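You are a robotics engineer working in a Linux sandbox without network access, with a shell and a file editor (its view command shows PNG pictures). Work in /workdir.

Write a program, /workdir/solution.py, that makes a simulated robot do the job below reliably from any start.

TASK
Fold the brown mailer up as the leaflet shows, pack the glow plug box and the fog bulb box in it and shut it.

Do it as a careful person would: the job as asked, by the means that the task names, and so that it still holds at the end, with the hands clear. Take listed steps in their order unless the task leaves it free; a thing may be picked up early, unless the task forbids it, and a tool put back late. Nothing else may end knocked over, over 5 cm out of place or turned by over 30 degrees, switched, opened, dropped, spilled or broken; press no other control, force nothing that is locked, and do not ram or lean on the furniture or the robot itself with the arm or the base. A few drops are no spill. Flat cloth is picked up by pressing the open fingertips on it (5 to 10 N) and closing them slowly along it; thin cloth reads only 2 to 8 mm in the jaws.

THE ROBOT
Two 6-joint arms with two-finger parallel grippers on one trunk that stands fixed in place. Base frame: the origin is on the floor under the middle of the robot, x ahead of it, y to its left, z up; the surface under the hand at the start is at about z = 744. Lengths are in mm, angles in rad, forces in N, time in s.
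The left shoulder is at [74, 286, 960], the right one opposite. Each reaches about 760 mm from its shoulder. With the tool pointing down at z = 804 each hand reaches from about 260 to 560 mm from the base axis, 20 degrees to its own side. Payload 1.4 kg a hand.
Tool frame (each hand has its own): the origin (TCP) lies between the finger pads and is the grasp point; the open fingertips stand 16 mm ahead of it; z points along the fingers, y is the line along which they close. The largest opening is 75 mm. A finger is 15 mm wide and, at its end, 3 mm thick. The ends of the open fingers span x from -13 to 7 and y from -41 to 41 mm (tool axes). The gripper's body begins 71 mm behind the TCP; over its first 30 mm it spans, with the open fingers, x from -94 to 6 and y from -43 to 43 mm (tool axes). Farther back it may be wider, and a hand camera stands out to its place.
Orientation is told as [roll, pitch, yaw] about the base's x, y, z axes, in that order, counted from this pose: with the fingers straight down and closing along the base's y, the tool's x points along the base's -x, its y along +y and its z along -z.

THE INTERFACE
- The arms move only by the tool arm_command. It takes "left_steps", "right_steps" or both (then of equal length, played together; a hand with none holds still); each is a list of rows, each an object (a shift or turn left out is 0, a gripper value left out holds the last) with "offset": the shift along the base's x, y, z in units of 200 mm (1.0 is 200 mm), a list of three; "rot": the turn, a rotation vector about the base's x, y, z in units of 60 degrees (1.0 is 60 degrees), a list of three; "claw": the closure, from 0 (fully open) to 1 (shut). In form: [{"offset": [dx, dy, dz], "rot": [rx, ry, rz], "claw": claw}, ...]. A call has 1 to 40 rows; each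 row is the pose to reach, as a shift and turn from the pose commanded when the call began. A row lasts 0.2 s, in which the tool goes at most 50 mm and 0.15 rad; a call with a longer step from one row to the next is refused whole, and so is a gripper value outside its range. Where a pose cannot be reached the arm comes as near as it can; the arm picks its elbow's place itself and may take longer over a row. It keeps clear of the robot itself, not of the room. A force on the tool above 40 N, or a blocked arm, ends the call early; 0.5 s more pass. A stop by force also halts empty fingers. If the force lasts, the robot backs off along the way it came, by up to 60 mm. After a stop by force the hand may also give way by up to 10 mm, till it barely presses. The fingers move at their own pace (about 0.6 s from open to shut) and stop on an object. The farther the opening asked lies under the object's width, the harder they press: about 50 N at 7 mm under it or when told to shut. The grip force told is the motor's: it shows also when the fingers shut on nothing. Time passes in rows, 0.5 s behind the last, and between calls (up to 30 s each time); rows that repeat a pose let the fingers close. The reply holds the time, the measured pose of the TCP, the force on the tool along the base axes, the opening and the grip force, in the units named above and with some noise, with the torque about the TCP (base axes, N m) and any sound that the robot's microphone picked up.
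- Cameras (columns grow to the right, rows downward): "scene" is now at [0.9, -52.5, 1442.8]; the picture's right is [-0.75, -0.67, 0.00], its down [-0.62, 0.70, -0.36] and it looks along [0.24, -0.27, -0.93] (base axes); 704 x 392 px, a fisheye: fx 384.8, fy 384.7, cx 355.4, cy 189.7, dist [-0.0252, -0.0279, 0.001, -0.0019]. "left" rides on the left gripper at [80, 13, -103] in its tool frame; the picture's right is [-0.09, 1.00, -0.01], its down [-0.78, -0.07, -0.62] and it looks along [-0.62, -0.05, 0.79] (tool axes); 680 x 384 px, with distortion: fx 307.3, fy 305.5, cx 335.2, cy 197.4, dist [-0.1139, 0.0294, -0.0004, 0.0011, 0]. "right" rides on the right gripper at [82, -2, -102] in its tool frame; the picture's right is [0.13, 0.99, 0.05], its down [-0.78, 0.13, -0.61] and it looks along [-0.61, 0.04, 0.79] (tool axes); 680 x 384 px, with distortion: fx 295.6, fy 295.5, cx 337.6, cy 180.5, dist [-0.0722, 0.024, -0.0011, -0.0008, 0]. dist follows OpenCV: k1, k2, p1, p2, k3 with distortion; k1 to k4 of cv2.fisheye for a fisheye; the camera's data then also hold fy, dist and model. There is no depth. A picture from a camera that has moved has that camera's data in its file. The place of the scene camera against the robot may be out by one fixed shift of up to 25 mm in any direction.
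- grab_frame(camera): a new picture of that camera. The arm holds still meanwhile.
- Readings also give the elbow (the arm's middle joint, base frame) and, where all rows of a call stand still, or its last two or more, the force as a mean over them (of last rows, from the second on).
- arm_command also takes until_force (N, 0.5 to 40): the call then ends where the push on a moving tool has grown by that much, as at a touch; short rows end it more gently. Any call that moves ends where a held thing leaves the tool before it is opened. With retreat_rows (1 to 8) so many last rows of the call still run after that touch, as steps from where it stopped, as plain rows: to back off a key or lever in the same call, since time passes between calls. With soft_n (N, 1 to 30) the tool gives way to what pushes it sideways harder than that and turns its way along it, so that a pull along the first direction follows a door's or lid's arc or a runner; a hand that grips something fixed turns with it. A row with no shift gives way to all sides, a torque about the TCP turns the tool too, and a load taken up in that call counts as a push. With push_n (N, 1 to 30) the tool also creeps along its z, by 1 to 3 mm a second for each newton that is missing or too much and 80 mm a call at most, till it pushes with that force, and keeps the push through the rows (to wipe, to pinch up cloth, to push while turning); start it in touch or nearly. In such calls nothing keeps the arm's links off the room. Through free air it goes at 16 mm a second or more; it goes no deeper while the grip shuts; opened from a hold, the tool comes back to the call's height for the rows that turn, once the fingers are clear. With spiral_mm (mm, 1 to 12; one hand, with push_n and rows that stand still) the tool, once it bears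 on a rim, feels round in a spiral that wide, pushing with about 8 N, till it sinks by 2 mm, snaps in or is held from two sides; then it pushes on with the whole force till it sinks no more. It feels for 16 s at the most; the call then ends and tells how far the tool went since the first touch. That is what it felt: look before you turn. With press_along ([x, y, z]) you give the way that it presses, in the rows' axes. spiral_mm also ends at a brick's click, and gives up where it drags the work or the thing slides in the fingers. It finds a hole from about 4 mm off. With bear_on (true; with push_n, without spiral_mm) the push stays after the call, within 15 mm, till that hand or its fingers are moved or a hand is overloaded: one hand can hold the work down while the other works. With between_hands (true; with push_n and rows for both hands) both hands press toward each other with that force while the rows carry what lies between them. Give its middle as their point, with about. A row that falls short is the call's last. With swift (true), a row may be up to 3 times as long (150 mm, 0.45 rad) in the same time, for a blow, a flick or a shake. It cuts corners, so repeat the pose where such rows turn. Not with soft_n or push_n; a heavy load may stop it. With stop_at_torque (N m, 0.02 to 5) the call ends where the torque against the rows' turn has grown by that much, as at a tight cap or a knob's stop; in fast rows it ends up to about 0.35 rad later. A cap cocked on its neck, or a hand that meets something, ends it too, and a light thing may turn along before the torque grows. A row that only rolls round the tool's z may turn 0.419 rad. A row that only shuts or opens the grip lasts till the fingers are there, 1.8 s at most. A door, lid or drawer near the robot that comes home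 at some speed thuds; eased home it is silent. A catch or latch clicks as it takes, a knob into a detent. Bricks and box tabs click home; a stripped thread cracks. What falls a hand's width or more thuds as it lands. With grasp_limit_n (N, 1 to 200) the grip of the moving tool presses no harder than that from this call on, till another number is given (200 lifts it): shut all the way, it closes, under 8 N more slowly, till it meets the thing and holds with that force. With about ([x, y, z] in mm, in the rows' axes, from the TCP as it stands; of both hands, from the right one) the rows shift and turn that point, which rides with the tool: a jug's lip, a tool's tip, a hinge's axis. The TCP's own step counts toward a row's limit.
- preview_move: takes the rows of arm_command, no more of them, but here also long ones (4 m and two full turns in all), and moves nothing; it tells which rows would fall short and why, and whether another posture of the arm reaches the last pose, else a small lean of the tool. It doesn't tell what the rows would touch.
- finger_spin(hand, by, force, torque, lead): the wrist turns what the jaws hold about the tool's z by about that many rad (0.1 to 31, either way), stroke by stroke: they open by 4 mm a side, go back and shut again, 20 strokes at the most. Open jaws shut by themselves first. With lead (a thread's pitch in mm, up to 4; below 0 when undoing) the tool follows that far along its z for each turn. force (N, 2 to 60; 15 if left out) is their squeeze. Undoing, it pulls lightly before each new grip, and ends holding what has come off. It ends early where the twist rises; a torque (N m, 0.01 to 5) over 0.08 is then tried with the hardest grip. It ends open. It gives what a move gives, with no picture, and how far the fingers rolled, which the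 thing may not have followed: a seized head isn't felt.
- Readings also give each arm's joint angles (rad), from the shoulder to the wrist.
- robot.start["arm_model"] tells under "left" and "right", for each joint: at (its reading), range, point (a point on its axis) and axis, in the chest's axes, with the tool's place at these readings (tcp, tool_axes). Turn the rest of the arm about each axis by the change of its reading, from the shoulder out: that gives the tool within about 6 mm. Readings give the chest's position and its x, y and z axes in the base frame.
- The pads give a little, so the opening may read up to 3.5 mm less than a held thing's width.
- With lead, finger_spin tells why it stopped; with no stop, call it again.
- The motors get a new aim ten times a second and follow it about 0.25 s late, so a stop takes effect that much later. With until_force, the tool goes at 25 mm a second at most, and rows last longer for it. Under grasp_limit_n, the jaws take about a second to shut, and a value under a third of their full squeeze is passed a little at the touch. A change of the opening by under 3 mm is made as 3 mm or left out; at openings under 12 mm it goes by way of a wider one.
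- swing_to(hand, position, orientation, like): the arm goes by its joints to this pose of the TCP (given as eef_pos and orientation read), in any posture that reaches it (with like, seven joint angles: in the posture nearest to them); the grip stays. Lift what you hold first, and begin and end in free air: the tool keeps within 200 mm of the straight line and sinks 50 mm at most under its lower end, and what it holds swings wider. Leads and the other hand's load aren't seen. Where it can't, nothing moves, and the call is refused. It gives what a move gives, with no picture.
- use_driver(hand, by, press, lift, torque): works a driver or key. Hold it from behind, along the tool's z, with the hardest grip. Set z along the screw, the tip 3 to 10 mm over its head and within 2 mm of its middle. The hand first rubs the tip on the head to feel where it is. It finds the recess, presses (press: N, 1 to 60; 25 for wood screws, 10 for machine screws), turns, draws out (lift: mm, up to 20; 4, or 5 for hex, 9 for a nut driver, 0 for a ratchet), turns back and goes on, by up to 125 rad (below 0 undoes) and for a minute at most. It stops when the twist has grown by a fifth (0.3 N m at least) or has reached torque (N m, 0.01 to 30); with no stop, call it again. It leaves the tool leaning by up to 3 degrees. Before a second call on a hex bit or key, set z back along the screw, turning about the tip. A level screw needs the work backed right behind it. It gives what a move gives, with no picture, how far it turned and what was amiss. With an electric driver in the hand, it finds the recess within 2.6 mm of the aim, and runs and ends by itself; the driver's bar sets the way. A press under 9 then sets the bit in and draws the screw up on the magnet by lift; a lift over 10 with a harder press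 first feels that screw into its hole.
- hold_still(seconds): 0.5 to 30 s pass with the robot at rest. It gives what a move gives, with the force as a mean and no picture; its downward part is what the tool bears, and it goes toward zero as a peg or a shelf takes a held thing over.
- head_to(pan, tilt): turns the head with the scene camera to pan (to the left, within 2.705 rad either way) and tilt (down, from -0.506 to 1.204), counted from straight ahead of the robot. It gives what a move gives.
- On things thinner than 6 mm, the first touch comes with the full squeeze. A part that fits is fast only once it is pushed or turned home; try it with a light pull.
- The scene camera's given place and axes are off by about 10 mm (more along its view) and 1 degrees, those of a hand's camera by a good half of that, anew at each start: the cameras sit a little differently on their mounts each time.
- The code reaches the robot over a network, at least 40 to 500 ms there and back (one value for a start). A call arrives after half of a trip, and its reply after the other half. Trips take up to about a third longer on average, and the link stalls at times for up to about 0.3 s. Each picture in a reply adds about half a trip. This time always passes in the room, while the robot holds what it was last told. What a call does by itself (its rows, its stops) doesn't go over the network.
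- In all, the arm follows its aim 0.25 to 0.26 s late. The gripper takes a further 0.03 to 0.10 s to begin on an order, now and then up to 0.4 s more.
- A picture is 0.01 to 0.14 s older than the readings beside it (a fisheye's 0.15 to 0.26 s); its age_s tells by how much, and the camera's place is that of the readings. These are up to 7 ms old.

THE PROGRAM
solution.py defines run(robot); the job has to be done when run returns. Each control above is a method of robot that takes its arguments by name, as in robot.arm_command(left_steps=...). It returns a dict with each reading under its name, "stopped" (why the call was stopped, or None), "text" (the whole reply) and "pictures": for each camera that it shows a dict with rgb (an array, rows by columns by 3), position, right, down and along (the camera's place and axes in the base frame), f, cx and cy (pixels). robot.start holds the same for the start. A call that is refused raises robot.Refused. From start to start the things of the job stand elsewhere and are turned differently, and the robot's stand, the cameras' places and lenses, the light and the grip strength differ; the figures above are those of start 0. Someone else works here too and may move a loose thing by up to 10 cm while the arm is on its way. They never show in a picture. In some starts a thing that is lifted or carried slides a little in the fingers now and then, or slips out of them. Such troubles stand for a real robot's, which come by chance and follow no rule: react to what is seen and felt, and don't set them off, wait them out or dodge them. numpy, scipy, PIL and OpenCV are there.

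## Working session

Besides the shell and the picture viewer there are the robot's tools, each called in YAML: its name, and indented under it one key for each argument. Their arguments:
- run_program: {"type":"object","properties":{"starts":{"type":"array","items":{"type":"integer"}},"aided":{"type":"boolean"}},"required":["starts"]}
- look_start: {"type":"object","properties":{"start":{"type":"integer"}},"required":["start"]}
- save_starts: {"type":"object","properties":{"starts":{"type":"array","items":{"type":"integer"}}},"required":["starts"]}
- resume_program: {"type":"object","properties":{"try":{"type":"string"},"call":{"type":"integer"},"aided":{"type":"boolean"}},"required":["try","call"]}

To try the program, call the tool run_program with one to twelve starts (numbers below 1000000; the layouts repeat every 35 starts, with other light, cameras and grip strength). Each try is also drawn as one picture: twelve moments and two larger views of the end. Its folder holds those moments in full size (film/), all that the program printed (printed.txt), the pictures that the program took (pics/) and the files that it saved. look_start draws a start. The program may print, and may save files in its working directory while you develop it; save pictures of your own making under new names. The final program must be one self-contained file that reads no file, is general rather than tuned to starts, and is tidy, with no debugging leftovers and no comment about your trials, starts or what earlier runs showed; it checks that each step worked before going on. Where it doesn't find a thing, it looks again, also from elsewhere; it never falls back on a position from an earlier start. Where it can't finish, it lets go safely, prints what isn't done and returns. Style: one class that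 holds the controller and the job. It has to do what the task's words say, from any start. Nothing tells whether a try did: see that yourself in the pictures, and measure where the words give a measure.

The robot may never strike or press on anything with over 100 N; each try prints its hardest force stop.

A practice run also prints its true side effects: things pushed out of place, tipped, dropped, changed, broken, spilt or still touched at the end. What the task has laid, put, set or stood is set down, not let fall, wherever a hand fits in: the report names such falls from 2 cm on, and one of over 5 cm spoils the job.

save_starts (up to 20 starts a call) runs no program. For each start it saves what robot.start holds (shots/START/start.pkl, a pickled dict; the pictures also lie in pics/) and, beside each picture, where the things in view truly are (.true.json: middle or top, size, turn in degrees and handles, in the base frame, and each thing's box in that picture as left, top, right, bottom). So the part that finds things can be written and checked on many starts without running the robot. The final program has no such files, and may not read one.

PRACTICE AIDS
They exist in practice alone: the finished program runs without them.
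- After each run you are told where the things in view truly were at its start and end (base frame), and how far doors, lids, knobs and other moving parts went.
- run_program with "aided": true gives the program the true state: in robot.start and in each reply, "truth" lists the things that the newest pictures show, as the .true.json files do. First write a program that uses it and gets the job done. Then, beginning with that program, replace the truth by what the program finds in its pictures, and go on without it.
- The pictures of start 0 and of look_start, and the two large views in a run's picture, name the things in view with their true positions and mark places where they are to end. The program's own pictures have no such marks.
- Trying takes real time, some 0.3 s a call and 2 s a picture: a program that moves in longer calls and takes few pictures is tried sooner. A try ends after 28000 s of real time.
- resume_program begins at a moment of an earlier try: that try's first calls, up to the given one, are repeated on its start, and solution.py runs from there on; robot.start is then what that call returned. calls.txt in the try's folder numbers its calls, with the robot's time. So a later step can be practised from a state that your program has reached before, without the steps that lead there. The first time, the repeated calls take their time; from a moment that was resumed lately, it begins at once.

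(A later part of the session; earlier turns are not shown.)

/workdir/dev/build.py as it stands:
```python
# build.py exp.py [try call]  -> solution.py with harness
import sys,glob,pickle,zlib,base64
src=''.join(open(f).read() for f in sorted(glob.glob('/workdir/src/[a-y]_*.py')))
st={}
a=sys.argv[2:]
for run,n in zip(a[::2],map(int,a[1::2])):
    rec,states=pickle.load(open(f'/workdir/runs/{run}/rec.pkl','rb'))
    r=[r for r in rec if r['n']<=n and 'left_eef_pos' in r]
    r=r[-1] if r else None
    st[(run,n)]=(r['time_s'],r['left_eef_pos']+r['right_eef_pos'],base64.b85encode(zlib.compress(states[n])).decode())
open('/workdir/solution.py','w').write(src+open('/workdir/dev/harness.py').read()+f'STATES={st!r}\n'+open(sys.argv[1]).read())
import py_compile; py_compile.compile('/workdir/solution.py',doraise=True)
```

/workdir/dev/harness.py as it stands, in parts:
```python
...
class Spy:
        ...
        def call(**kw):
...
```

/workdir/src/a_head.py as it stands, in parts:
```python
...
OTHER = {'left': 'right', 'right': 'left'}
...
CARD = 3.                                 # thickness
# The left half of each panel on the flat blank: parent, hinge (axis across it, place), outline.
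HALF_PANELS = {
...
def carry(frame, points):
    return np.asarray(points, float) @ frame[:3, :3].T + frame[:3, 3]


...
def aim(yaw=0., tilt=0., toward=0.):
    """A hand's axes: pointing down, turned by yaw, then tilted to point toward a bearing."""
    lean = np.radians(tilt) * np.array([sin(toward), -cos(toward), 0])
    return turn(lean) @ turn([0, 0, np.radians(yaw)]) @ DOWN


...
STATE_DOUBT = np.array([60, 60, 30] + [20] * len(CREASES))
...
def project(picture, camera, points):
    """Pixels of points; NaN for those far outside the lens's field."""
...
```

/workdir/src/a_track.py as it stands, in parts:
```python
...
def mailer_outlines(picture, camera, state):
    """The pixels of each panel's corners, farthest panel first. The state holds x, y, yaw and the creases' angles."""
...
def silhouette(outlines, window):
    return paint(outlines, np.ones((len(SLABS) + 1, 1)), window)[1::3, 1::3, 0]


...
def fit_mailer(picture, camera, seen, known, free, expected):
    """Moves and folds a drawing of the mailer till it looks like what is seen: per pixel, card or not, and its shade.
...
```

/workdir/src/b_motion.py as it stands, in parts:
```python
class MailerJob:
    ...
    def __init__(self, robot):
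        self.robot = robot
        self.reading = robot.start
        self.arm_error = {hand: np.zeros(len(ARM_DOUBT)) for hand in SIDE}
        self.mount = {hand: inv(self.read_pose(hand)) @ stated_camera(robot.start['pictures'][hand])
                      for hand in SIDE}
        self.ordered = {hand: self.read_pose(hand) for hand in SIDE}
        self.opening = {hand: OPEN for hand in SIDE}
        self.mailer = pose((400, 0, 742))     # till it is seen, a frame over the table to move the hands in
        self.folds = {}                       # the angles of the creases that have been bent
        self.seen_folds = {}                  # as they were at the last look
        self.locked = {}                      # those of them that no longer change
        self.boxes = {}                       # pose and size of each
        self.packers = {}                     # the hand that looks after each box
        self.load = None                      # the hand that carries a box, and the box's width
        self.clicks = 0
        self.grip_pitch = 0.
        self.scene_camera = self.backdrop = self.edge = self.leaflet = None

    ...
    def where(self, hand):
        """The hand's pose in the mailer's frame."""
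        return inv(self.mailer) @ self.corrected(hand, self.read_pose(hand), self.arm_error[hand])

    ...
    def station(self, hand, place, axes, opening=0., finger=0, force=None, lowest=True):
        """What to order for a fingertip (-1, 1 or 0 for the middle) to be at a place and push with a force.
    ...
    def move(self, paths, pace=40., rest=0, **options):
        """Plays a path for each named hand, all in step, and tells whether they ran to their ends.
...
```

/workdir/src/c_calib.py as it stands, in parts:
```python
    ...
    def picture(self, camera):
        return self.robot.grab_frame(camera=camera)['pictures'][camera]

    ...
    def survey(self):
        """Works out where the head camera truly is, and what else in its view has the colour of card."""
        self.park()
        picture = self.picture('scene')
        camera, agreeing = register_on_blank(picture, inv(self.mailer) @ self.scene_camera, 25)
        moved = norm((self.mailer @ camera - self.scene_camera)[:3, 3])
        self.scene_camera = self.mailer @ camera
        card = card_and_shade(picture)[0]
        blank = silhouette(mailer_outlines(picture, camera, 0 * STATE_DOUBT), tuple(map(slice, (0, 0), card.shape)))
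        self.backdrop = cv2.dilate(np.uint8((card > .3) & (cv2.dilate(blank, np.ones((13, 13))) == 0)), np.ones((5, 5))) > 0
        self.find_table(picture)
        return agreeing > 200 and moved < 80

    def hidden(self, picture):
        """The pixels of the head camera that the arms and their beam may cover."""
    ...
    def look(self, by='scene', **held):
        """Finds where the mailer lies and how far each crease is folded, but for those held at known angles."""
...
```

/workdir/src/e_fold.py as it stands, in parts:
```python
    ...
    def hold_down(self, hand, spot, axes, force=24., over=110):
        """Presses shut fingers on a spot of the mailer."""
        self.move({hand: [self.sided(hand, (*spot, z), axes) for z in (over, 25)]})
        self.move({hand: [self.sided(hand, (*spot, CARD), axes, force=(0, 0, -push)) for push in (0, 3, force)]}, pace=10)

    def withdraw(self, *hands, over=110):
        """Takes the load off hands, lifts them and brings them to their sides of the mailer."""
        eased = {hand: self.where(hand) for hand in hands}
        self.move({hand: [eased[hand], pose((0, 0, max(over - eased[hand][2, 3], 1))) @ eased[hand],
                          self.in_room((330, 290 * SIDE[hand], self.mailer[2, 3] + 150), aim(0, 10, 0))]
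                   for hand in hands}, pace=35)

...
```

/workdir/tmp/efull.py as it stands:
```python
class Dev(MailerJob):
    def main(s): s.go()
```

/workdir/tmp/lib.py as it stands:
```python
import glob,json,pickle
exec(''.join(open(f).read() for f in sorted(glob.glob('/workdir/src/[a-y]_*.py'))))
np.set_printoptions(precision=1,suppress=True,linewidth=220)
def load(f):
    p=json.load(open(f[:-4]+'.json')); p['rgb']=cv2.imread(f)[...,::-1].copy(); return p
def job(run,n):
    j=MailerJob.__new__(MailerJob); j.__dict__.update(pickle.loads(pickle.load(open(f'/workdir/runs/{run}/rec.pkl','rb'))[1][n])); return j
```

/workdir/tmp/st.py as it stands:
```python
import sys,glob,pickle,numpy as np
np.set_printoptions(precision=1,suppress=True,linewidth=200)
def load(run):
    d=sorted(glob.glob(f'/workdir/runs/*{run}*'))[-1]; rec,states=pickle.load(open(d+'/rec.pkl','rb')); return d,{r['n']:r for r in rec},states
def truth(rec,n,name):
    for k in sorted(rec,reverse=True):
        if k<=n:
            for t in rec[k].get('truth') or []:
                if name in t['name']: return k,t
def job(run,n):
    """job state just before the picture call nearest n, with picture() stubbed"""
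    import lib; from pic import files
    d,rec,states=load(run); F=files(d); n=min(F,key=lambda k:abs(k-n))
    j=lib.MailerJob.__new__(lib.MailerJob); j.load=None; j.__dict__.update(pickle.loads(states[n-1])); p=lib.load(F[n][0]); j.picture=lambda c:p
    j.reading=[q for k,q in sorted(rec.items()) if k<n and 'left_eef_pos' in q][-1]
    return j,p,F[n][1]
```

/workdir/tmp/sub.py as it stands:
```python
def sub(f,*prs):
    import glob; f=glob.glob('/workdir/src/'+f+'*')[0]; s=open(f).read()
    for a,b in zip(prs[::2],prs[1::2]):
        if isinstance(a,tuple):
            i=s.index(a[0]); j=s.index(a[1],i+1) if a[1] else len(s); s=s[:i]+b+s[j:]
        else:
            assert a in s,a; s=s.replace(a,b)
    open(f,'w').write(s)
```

```bash
cd /workdir/tmp && cat > ed.py <<'E'
from sub import sub
sub('e_',("        wanted = self.where(hand)[2, 3] + 4","    def release_ears"),'''        self.hold_down(OTHER[hand], (-5, 22), aim(0, 34, -42), 20)
        tip, heights = self.where(hand), []
        for pull in (0, *np.arange(4, 17, 1.5)):
            lifted = self.station(hand, carry(tip, (-1.5, 0, 0)) + (0, 0, 4), tip[:3, :3], force=(0, 0, pull), lowest=False)
            self.move({hand: [lifted]}, pace=6, rest=2, grasp_limit_n=12)
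            heights.append(self.where(hand)[2, 3])
            if heights[-1] > heights[0] + 3:
                break
        self.move({hand: [self.where(hand)]}, rest=2, grasp_limit_n=200)
        self.withdraw(OTHER[hand])

''')
E
python3 ed.py; cd ..; grep -n -A18 "def ease_ears" src/e_fold.py; grep -n -A48 "^def warmth_and_light" src/a_head.py; grep -n -A40 "^def colour_patches" src/a_head.py; cat dev/trk.py
```

```text
305:    def ease_ears(self, hand):
306-        """Lifts the pinched ears just off the floor, or their walls would lean into the side wall's way."""
307-        self.hold_down(OTHER[hand], (-5, 22), aim(0, 34, -42), 20)
308-        tip, heights = self.where(hand), []
309-        for pull in (0, *np.arange(4, 17, 1.5)):
310-            lifted = self.station(hand, carry(tip, (-1.5, 0, 0)) + (0, 0, 4), tip[:3, :3], force=(0, 0, pull), lowest=False)
311-            self.move({hand: [lifted]}, pace=6, rest=2, grasp_limit_n=12)
312-            heights.append(self.where(hand)[2, 3])
313-            if heights[-1] > heights[0] + 3:
314-                break
315-        self.move({hand: [self.where(hand)]}, rest=2, grasp_limit_n=200)
316-        self.withdraw(OTHER[hand])
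317-
318-    def release_ears(self, hand):
319-        self.move({hand: [self.by_ears(hand, (-3, 95, z), 28) for z in (21, 21, 21, 65, 105)]
320-                   + [self.by_side(hand, 200, 130, 25, 28)]}, pace=25)
321-
322-    def roll_left_side(self):
323-        """The first side wall only goes over its ears while the other hand keeps front and back wall upright."""
285:def warmth_and_light(picture):
286-    """Per pixel, how far the colour leans from blue toward brown and yellow, and how bright it is."""
287-    rgb = cv2.GaussianBlur(picture['rgb'].astype(np.float32), (0, 0), .8)
288-    red, green, blue = cv2.split(rgb)
289-    warmth = np.log((red + .5 * green + 12) / (1.5 * blue + 12))
290-    if np.mean(green[150:, 200:500] > 245) > .01:     # overexposed card has lost its colour
291-        warmth = np.where((red > 248) & (blue < 248), np.maximum(warmth, np.percentile(warmth, 35) + .22), warmth)
292-    return warmth, rgb.mean(2)
293-
294-
295-def register_on_blank(picture, camera, reach=70):
296-    """Moves a camera (in the mailer's frame) till the flat blank's edge lies as in its picture.
297-
298-    Gives the camera and the number of edge points that agree."""
299-    warmth, light = warmth_and_light(picture)
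300-    inside, outside = (project(picture, camera, RIM + way * RIM_OUT) for way in (-25, 40))
301-    values = np.array([[sample(image, pixels) for image in (warmth, light)] for pixels in (inside, outside)])
302-    on, off = (part[:, np.isfinite(part[0])] for part in values)
303-    if on.shape[1] < 60:
304-        return camera, 0
305-    card = np.median(on[:, on[1] > .7 * np.percentile(on[1], 85)], 1)
306-    off = off[:, (off[1] > .35 * card[1]) & (off[0] < card[0] - .12)]
307-    if off.shape[1] < 20:
308-        return camera, 0
309-    table = np.median(off, 1)
310-    dark = cv2.morphologyEx(np.uint8(light < .55 * table[1]), cv2.MORPH_OPEN, np.ones((9, 9)))
311-    hidden = cv2.dilate(dark, np.ones((5, 5))) > 0
312-    coarse = np.where(hidden, np.nan, 20. * (warmth > (card[0] + table[0]) / 2) * (light > .5 * card[1]))
313-    fine = np.where(hidden, np.nan, picture['rgb'] @ np.array([1, .3, -.6]))
314-    doubt, change = np.array([15, 15, 15, .08, .08, .08]), np.zeros(6)
315-    for span in [s for s in (70, 50, 35, 25, 15, 10, 6, 4, 3, 3) if s <= reach]:
316-        rough = span > 6
317-        view = camera @ from_vector(change * doubt)
318-        pixels = project(picture, view, RIM)
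319-        along = project(picture, view, RIM + np.cross([0, 0, 1], RIM_OUT)) - pixels
320-        out = np.c_[-along[:, 1], along[:, 0]] / norm(along, axis=1)[:, None]
321-        steps = np.arange(-span - 4, span + 4.01, 1 if rough else .25)
322-        profiles = sample(coarse if rough else fine, pixels[:, None] + steps[:, None] * out[:, None])
323-        drop = np.nan_to_num(-gaussian_filter1d(profiles, 2 if rough else 3, order=1, truncate=2.5))
324-        drop[:, abs(steps) > span] = 0
325-        offset = steps[(drop * np.exp(-.5 * rough * (steps / span) ** 2)).argmax(1)]
326-        found = (drop.max(1) > 1.5) & (abs(offset) < span)
327-        slopes = np.array([((project(picture, view @ from_vector(1e-3 * doubt * unit), RIM) - pixels) * out)
328-                           .sum(1)[found] / 1e-3 for unit in np.eye(6)]).T
329-        step, misses = robust_step(np.nan_to_num(slopes), offset[found], change, max(span / 6, .5), 6 if rough else 1)
330-        change += step
331-    return camera @ from_vector(change * doubt), int((abs(misses) < 1).sum())
332-
333-
364:def colour_patches(picture, hue):
365-    """The convex outlines of the patches that have a hue, and more colour than card and than their surroundings."""
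366-    rgb = picture['rgb'].astype(np.float32) + 6
367-    grey = np.ptp(rgb, axis=2) < .2 * rgb.max(2)
368-    cast = np.median((rgb / rgb.mean(2, keepdims=True))[grey], 0)
369-    rgb = np.minimum(rgb / cast, rgb.max() / cast.max())
370-    hues, strength, light = cv2.split(cv2.cvtColor(cv2.GaussianBlur(rgb, (0, 0), .6), cv2.COLOR_RGB2HSV))
371-    strength *= (abs(hues - hue) < 17) & (light > 60)
372-    strength *= np.interp(abs(hues - 62), (4, 12), (1.35, 1))     # overexposed yellow is pale
373-    patches = []
374-    for least in (.34, .54):
375-        coloured = strength > least
376-        labels = cv2.connectedComponents(cv2.dilate(np.uint8(coloured), np.ones((5, 5))))[1]
377-        for label in np.flatnonzero(np.bincount(labels[coloured]) > 60):
378-            core = coloured & (labels == label)
379-            level = max(least - .04, .55 * np.percentile(strength[core], 70))
380-            fine = np.uint8(cv2.resize(strength * (labels == label), None, fx=3, fy=3) > level)
381-            fine = cv2.morphologyEx(fine, cv2.MORPH_OPEN, np.ones((5, 5)))
382-            around = (cv2.dilate(np.uint8(core), np.ones((11, 11))) > 0) & (labels != label)
383-            vivid = np.percentile(light[core], 80) > 125 and np.median(strength[around]) < .7 * np.median(strength[core])
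384-            if vivid and abs(np.median(hues[core]) - hue) < 13 and fine.any():
385-                patches.append((cv2.convexHull(cv2.findNonZero(fine))[:, 0] - 1) / 3)
386-    return patches
387-
388-
389-def fit_box(picture, camera, patch, guess, size, doubt):
390-    """The pose and size of the box whose outline is the patch's, and by how many pixels they differ.
391-
392-    The doubt tells how far shift, turn and scale may be from the guess."""
393-    ways = np.array([cos(np.arange(0, 360, 10)), sin(np.arange(0, 360, 10))])
394-    extent, farthest = (patch @ ways).max(0) + .6, patch[(patch @ ways).argmax(0)]
395-    whole = ((farthest > 2) & (farthest < np.array(picture['rgb'].shape[1::-1]) - 3)).all(1)
396-
397-    def unpack(x):
398-        return guess @ from_vector(x[:6] * doubt[:6]), size * (1 + x[6] * doubt[6])
399-
400-    def misses(x):
401-        box, scaled = unpack(x)
402-        miss = (project(picture, camera, carry(box, BOX_CORNERS * scaled)) @ ways).max(0) - extent
403-        return np.r_[x, np.nan_to_num(np.where(whole, miss, np.minimum(miss, 0)), nan=99.) / 2]
404-
# offline tracker test: python3 dev/trk.py filter [step] -> tmp/trk.pkl
import sys,time,os; os.environ['OMP_NUM_THREADS']=os.environ['OPENBLAS_NUM_THREADS']='1'; sys.path[:0]=['/workdir/tmp']
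from lib import *
cv2.setNumThreads(1)
LONG={k:{'front':'front wall','back':'back wall','flap':'tuck flap'}.get(k,k.replace('outer','outer wall').replace('inner','inner wall').replace('top','wall top').replace('wing','lid wing')) for k in PANELS}
L=pickle.load(open('/workdir/tmp/looks.pkl','rb'))
L=[l for l in L if not np.array_equal(l['before']['mailer'],l['after']['mailer']) or l['before']['folds']!=l['after']['folds']]
def state_of(d): return np.array([*d['mailer'][:2,3],yaw_of(d['mailer']),*(d['folds'].get(k,0) for k in CREASES)])
def backdrop(run,C={}):
    if run not in C:
        l=[l for l in L if l['run'].split('_')[1]==run.split('_')[1]][0]; p=load(l['f']); a=l['after']
        m=paint(mailer_outlines(p,pose((0,0,-a['mailer'][2,3]))@a['scene_camera'],state_of(a)),np.ones((18,1)),np.s_[0:392,0:704])[1::3,1::3,0]
        C[run]=cv2.dilate(np.uint8((card_and_shade(p)[0]>.3)&(cv2.dilate(m,np.ones((13,13)))==0)),np.ones((5,5)))>0
    return C[run]
def one(l,keep=False,off=None):
    j=MailerJob.__new__(MailerJob); j.__dict__.update(pickle.loads(pickle.dumps(l['before']))); j.reading=l['reading']; p=load(l['f']); j.picture=lambda c:p
    j.backdrop=backdrop(l['run'])
    j.folds={k:v for k,v in j.folds.items() if abs(v)>7 or k=='lid' and j.folds.get('back',0)>7}; j.locked={}
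    for h in SIDE:
        if j.folds.get(h+' top',0)>65:
            n={h+' outer':90,h+' top':84,h+' inner':96,h+' front ear':90,h+' back ear':90}; j.folds.update(n); j.locked.update(n)
    if len(j.locked)==10: j.locked.update(front=89,back=91)
    pr=[q for q in L if q['run']==l['run'] and q['n']<l['n']]; j.seen_folds={k:v for k,v in (pr[-1]['after']['folds'] if pr else j.folds).items() if k in j.folds}
    if off is not None: off(j)
    t=time.process_time()
    try: j.look()
    except Failure: pass
    t=time.process_time()-t; r=(state_of(j.__dict__),0,j.unlike,0,np.ones((392,704)))
    e=state_of(j.__dict__)-state_of(l['after']); e[2]=(e[2]+180)%360-180; e[3:][[LONG[k] not in l['T'] for k in CREASES]]=np.nan
    return (e,r[1],r[2],t)+((j,p,r) if keep else ())
def show(ls,off=None):
    ims=[]
    for l in ls:
        e,c,u,t,j,p,r=one(l,True,off); print(l['run'],l['n'],e,'%.0f %.3f'%(c,u))
        im=p['rgb'][...,::-1]*(.55+.45*r[4][...,None]); im=cv2.resize(np.uint8(im[50:310,200:500]),None,fx=2,fy=2,interpolation=cv2.INTER_CUBIC)
        for _,px in mailer_outlines(p,pose((0,0,-j.mailer[2,3]))@j.scene_camera,r[0]): cv2.polylines(im,[np.int32(16*(2*(px[1::2]-(200,50))+.5))],True,(255,0,0),1,cv2.LINE_AA,4)
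        ims.append(im)
    while len(ims)%3: ims.append(ims[0]*0)
    cv2.imwrite('/workdir/tmp/a.png',np.vstack([np.hstack(ims[i:i+3]) for i in range(0,len(ims),3)]))
def kick(j):
    g=np.random.default_rng(int(j.mailer[0,3]*1000)); a=g.uniform(0,360); j.mailer=j.mailer@flat_pose(100*cos(a),100*sin(a),0,g.uniform(-30,30))
def pick(run,*ns): return [l for l in L if run in l['run'] and l['n'] in ns]
NAMES='x y yaw'.split()+[''.join(w[0] for w in k.split()) if ' ' in k else k[:4] for k in CREASES]
def report(S,R):
    import warnings; warnings.simplefilter('ignore')
    E=np.array([r[0] for r in R]); print(' '*15,' '.join('%5s'%k for k in NAMES),'time %.1f'%np.mean([r[3] for r in R]))
    for st in dict.fromkeys(l['stage'] for l in S):
        i=[k for k,l in enumerate(S) if l['stage']==st]
        print('%-11s%4d'%(st,len(i)),' '.join('%5.1f'%v for v in np.nanmax(abs(E[i]),0)),'u %.3f'%max(R[k][2] for k in i))
    print('%-15s'%'median',' '.join('%5.1f'%v for v in np.nanmedian(E,0))); print('%-15s'%'90%',' '.join('%5.1f'%v for v in np.nanpercentile(abs(E),90,0)))
if __name__=='__main__':
    from multiprocessing import Pool
    S=[l for l in L if re.search(sys.argv[1],l['run']+l['stage'])][::int((sys.argv+[1])[2])]
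    R=Pool(2).map(partial(one,off=kick if len(sys.argv)>3 else None),S); pickle.dump(([(l['run'],l['n'],l['stage']) for l in S],R),open('/workdir/tmp/trk.pkl','wb')); report(S,R)
```

```bash
cd /workdir && cat > tmp/lk.py <<'E'
# lk.py RUN:call[:by[:held]] ... -> tmp/a.png : picture with fit, and card*known
import sys; sys.path[:0]=['/workdir/tmp']
from lib import *
import lib, st
def one(a):
    run,n,*r=a.split(':'); by=r[0] if r else 'scene'; held=eval('dict(%s)'%r[1]) if len(r)>1 else {}
    j,p,_=st.job(run,int(n)); G=[]
    def spy(*a):
        o=fit_mailer(*a); G.append((a,o)); return o
    lib.fit_mailer=spy
    try: j.look(by,**held)
    except Failure as f: print(f)
    (p,cam,seen,known,free,exp),(u,state)=G[0]
    print(a,[round(g[1][0],3) for g in G],state[free],exp[free])
    im=p['rgb'][...,::-1].copy(); m=np.uint8(255*np.dstack([1-known,seen[...,0],seen[...,0]]))
    for _,px in mailer_outlines(p,cam,state): cv2.polylines(m,[np.int32(16*px[1::2])],True,(0,0,255),1,cv2.LINE_AA,4)
    if by=='scene': im,m=(cv2.resize(x[50:338,100:610],(680,384)) for x in (im,m))
    return np.hstack([im,m])
if __name__=='__main__': cv2.imwrite('/workdir/tmp/a.png',np.vstack([one(a) for a in sys.argv[1:]]))
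E
python3 tmp/lk.py 095_start48:194 095_start51:341:left:flap=90
```

```text
the mailer is not seen as it should be
095_start48:194 [np.float64(0.188), np.float64(0.193), np.float64(0.197)] [438.2  -3.9  -0.8  80.6  69.1  84.6  50.3  82.   37.2] [425.    0.    0.   88.   69.4  84.6  49.7  82.   39. ]
the mailer is not seen as it should be
095_start51:341:left:flap=90 [np.float64(0.152), np.float64(0.153), np.float64(0.153)] [433.2 -10.5   1.4  91.8  85.8  96.3] [433.9 -10.5   1.5  91.6  85.9  96.3]
```

View /workdir/tmp/a.png

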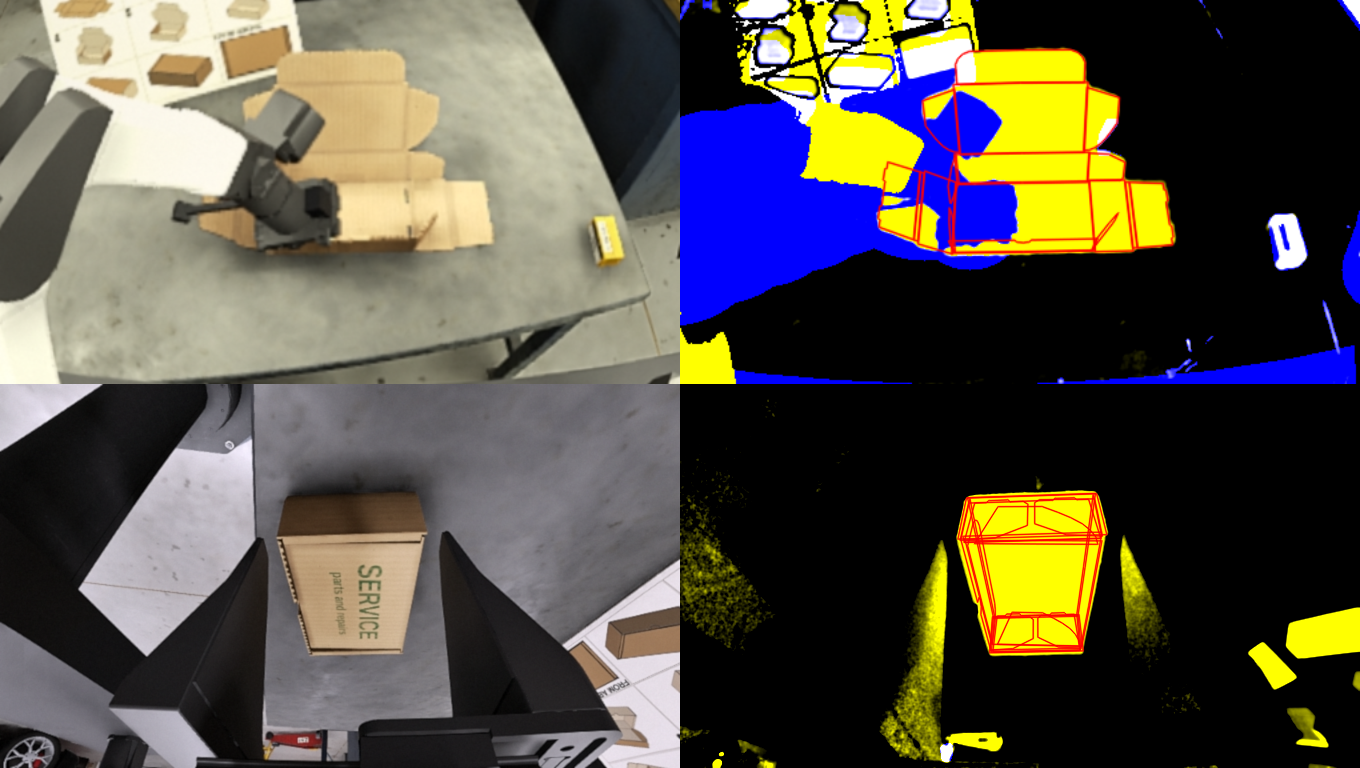

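```bash
cd /workdir && cat src/g_lid.py
```

```text
    # ---------------------------------------------------------------------------------------- lid
    def by_lid(self, hand, point, tilt, opening=0., finger=0, force=(0, 0, 0), swing=(0, 0, 0), panel='lid'):
        """A hand's station astride the plane of the lid or of a part of it, with point and force as on the flat blank."""
        card = panel_poses({**self.folds, 'left wing': self.angle(hand + ' wing')})[panel.replace('right', 'left')]
        place = carry(card, np.add(point, (0, 0, CARD / 2)))
        axes = card[:3, :3] @ turn(np.radians(swing)) @ pitched(aim(-90, tilt, -90), -90)
        return self.sided(hand, place, axes, opening, finger, card[:3, :3] @ force, lowest=False)

    def grip_lid(self, hand):
        self.move({hand: [self.by_lid(hand, (190, 165, 0), 52, 50), self.by_lid(hand, LID_GRIP, 72, 50)]})
        self.move({hand: [self.by_lid(hand, LID_GRIP, 72, opening) for opening in (50, 35, 20, 0, 0)]})
        self.require_card(hand, 'lid')
        self.turn_lid([hand], LID_GRIP)

    def turn_lid(self, hands, spot, angle=4.):
        """Sets the lid about upright with the hands that hold it, and bears the mailer down on the table."""
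        self.folds['lid'], press = angle, 15 / len(hands)
        self.move({hand: [self.by_lid(hand, spot, 70, force=(-press * cos(angle), 0, press * sin(angle)))] for hand in hands}, pace=12)

    def twist(self, hand, panel):
        """Starts the crease of a wing or the flap by turning it in the jaws, which doesn't push the mailer about."""
        spot, end = (245, 62, 0) if panel == 'flap' else (168, 108, 0), 70

        def at(angle, opening=0., out=0.):
            self.folds[panel] = angle
            return self.by_lid(hand, np.add(spot, (out / 3, out, 0)), 66, opening, panel=panel)

        self.look_again()
        start = self.angle(panel)
        if start > 40:
            return
        self.move({hand: [at(start, 44, out) for out in (60, 0)]})
        self.move({hand: [at(start, opening) for opening in (44, 20, 0, 0)]})
        self.require_card(hand, panel)
        self.move({hand: [at(angle) for angle in np.linspace(start, end, 8)]}, pace=20)
        self.move({hand: [at(angle) for angle in np.linspace(end, .45 * end, 5)]}, pace=10)
        self.move({hand: [at(.45 * end, 30, out) for out in (0, 0, 50)]}, pace=25)

    def over_crease(self, hand, panel, angle, radius, push=0., gap=0.):
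        """A hand's station with its near finger on a wing or the flap, and its far finger behind the lid."""
        off = gap + np.interp(angle, (0, 90, 180), (5, 4, 1.5))
        out, inward = radius * cos(angle) + off * sin(angle), radius * sin(angle) - off * cos(angle)
        opening = max(0, inward + np.interp(angle, (110, 150, 180), (16, 6, -2)))
        along, across = -push * sin(angle) * (angle < 150), push * max(cos(angle - 10), 0)
        if panel == 'flap':
            return self.by_lid(hand, (220 + out, 0, inward), 38, opening, -1, (along, 0, across))
        return self.by_lid(hand, (WING_GRIP[0], 86.7 + out, inward), 68, opening, -1, (0, along, across))

    def crease(self, hand, panel):
        """Folds a wing flat onto the lid. The flap is bent less, as its spring has to keep the mailer shut."""
        (push, end), start = (4, 130) if panel == 'flap' else (2.5, 180), self.folds[panel]
        self.move({hand: [self.over_crease(hand, panel, start, radius, gap=20) for radius in (65, 32)]})
        self.move({hand: [self.over_crease(hand, panel, angle, 31, push) for angle in np.linspace(start, 110, 8)]}, pace=8)
        self.move({hand: [self.over_crease(hand, panel, angle, 29, push) for angle in range(120, end + 1, 10)]},
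                  pace=10, rest=3, grasp_limit_n=15)
        self.folds[panel] = min(end, 172)
        self.require_card(hand, panel, 2)

    def ease(self, panels):
        """Lets wings or the flap spring back slowly, and leaves."""
        self.move({hand: [self.over_crease(hand, panel, angle, 25) for angle in np.linspace(self.folds[panel] - 12, 55, 11)]
                   + [self.over_crease(hand, panel, 55, 25, gap=40)] for hand, panel in panels.items()}, pace=10, grasp_limit_n=200)
        self.folds.update({panel: .53 * self.folds[panel] for panel in panels.values()})
        self.move({hand: [self.by_lid(hand, (265 if panel == 'flap' else 180, 165, -5), 48)]
                   for hand, panel in panels.items()})

    def fold_lid(self):
        """Bends in the tuck flap and both wings, while one hand or the other holds the lid."""
        fresh = self.angle('left wing') < 70
        if fresh:
            self.grip_lid('right')
            if self.angle('flap') < 52:
                self.twist('left', 'flap')
                self.crease('left', 'flap')
                self.ease({'left': 'flap'})
                self.look_again()
                require(self.angle('flap') > 50, 'the tuck flap does not stay bent')
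            self.locked['flap'] = 64
            self.twist('left', 'left wing')
        self.crease('left', 'left wing')
        self.turn_lid(['left'], WING_GRIP)
        if fresh:
            self.move({'right': [self.by_lid('right', spot, 72, 40) for spot in (LID_GRIP, LID_GRIP, (170, 165, 0))]}, pace=25)
        self.twist('right', 'right wing')
        self.crease('right', 'right wing')
        self.turn_lid(SIDE, WING_GRIP)
        self.ease({hand: hand + ' wing' for hand in SIDE})
        self.look()
        require(self.angle('left wing', 'right wing') > 78, 'the wings do not stay bent')

    def square_wing(self, hand):
        """Pushes a wing that has stayed too far in back out."""
        axes = pitched(aim(-90, 12, -90), 38)
        self.move({hand: [self.sided(hand, (x, y, 125), axes) for x, y in ((-30, 165), (-25, 58))]})
        self.move({hand: [self.sided(hand, (x, y, 125), axes) for x, y in ((24, 58), (24, 79), (24, 79), (24, 68), (-30, 68))]}, pace=12)
        self.move({hand: [self.sided(hand, (-40, 165, 150), axes)]})
        self.folds[hand + ' wing'] = 86
        self.look()

    def over_corner(self, rise, angle, press=0., gap=0.):
        """The left hand's station astride the corner of lid and flap, with the lid at a rise from the level."""
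        pitch, outward = np.interp(rise, (20, 90), (36, -2)), np.array([sin(rise), 0, cos(rise)])
        near, corner = (on_panel('flap', (x, 0, -gap), 90, 90 - rise, bend) for x, bend in ((250, angle), (220, 0)))
        near -= 4 * np.array([sin(pitch), 0, -cos(pitch)])
        force = press * (min(3.5, sin(rise) / max(cos(rise), .1)) * np.cross((0, 1, 0), outward) - outward)
        opening = (corner - near) @ outward / sin(rise + pitch) + np.interp(angle, (102, 118), (9, 0))
        return self.station('left', near, pitched(aim(-90, 30, -90), pitch), opening, -1, force, lowest=False)

    def on_lid(self, rise, press, pitch=12., opening=62., off=0.):
        """The left hand's station with its far finger on the lid."""
        place = on_panel('lid', (190, 0, -4 - off), 90, 90 - rise)
        return self.station('left', place, pitched(aim(-90, 30, -90), pitch), opening, 1, (0, 0, -press), lowest=False)

    def shut_lid(self):
        """Wedges the lid's corner into the jaws, which bends the flap in, steers it behind the front wall and presses."""
        for hand in SIDE:
            if self.angle(hand + ' wing') > 98 and self.angle('lid') < 10:
                self.square_wing(hand)
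        start, flap = max(90 - self.angle('lid'), 30), self.angle('flap')
        above, opening = self.over_corner(start, flap, gap=12)
        self.move({'left': [(pose((0, y, z)) @ above, opening) for y, z in ((150, 35), (0, 35), (0, 0))]})
        self.move({'left': [self.over_corner(start, angle, press) for angle, press in np.linspace((flap, 0), (118, 2), 6)]}, pace=7)
        self.move({'left': [self.over_corner(rise, 120, 2) for rise in np.linspace(start, 18, 12)]}, pace=7)
        self.move({'left': [self.on_lid(17, 3, 20, 44), self.on_lid(15, 4)]}, pace=8)
        self.move({'left': [self.on_lid(rise, press) for rise, press in ((8, 6), (0, 6), (0, 12), (0, 12), (0, 0))]
                   + [self.on_lid(0, 0, off=25)]}, pace=6)
        self.folds['lid'] = 90
        self.withdraw('left')
        self.park()
        self.look(flap=90)
        self.move({'left': [self.sided('left', (0, 170, 140), aim(-90, 10, -90), OPEN)]}, rest=1)
        self.look('left', flap=90)     # a lid that stands ajar only shows from the side
        self.park()
        require(self.angle('lid') > 82, 'the lid does not stay shut')
```

```bash
cd /workdir/tmp && cat > ed.py <<'E'
from sub import sub
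sub('c_',"""            known *= ((card > .95) | ~self.hidden(picture)) & ((card < .05) | ~self.backdrop)
""","""            plain = (card > .95) & (picture['rgb'][..., 2] < 200)     # card beyond doubt, and not a white arm
            known *= (plain | ~self.hidden(picture)) & ((card < .05) | ~self.backdrop)
        else:
            cv2.fillPoly(known, [np.int32(project(picture, self.mount[by], FINGER_OUTLINE * (1, side, 1))) for side in (1, -1)], 0)
""")
sub('a_h',"# How far an arm's readings","FINGER_OUTLINE = np.array([[8, 35, 3], [8, 45, 3], [8, 65, -55], [-55, 34, -55]])\n# How far an arm's readings")
E
python3 ed.py; cd ..; python3 tmp/lk.py 095_start48:194:scene:front=87 095_start51:341:left:flap=90
```

```text
095_start48:194:scene:front=87 [np.float64(0.059), np.float64(0.072), np.float64(0.072)] [437.1  -5.2  -0.3  68.6  84.6  50.2  82.   35.6] [425.    0.    0.   69.4  84.6  49.7  82.   39. ]
095_start51:341:left:flap=90 [np.float64(0.035)] [433.1 -10.5   1.4  91.7  85.8  96.3] [433.9 -10.5   1.5  91.6  85.9  96.3]
```

View /workdir/tmp/a.png

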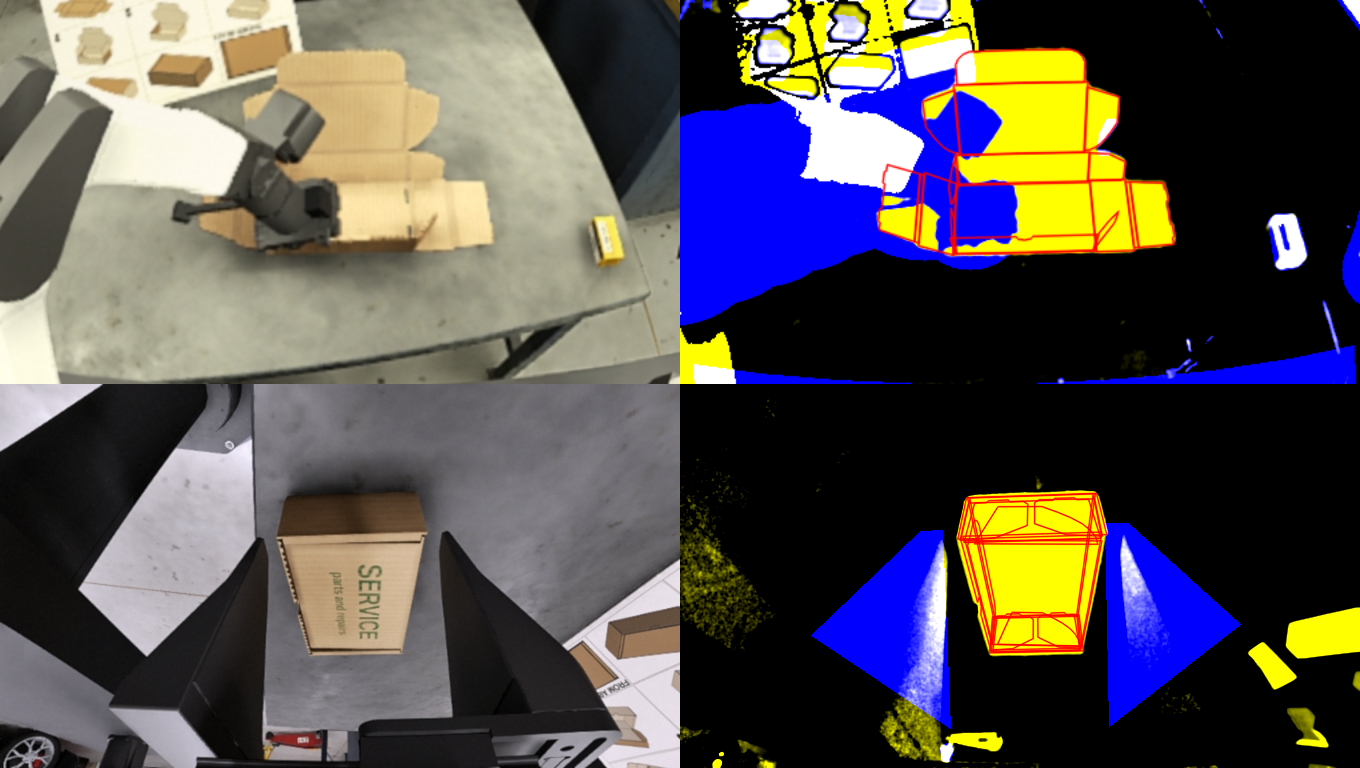

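```bash
cd /workdir/tmp && cat > ed.py <<'E'
from sub import sub
sub('c_',"""            plain = (card > .95) & (picture['rgb'][..., 2] < 200)     # card beyond doubt, and not a white arm
            known *= (plain | ~self.hidden(picture)) & ((card < .05) | ~self.backdrop)
""","""            brown = (card > .95) & (picture['rgb'][..., 2] < PALE)
            known *= (brown | ~self.hidden(picture)) & ((card < .05) | ~self.backdrop & (brown | ~self.glare))
""","""        blank = silhouette(mailer_outlines(picture, camera, 0 * STATE_DOUBT), tuple(map(slice, (0, 0), card.shape)))
        self.backdrop = cv2.dilate(np.uint8((card > .3) & (cv2.dilate(blank, np.ones((13, 13))) == 0)), np.ones((5, 5))) > 0
""","""        blank = silhouette(mailer_outlines(picture, camera, 0 * STATE_DOUBT), tuple(map(slice, (0, 0), card.shape)))
        elsewhere = cv2.dilate(blank, np.ones((13, 13))) == 0
        self.backdrop, self.glare = (cv2.dilate(np.uint8(alike & elsewhere), np.ones((5, 5))) > 0
                                     for alike in (card > .3, picture['rgb'][..., 2] > PALE))
""","has the colour of card","may be taken for card")
sub('b_',"self.backdrop = self.edge","self.backdrop = self.glare = self.edge")
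sub('a_h',"[8, 65, -55], [-55, 34, -55]]","[8, 65, -55], [-80, 75, -78], [-80, 34, -78]]","# The left half of each panel","PALE = 200                                # with more blue than this, overexposed card and white things look alike\n# The left half of each panel")
E
python3 ed.py; cd ..; sed -i 's/j.load=None;/j.load=None; j.glare=np.zeros((392,704),bool);/' tmp/st.py; python3 tmp/lk.py 095_start48:194:scene:front=87 095_start51:341:left:flap=90; python3 dev/build.py tmp/efull.py
```

```text
095_start48:194:scene:front=87 [np.float64(0.059), np.float64(0.072), np.float64(0.072)] [437.1  -5.2  -0.3  68.6  84.6  50.2  82.   35.6] [425.    0.    0.   69.4  84.6  49.7  82.   39. ]
095_start51:341:left:flap=90 [np.float64(0.031)] [433.1 -10.5   1.4  91.7  85.8  96.3] [433.9 -10.5   1.5  91.6  85.9  96.3]
```

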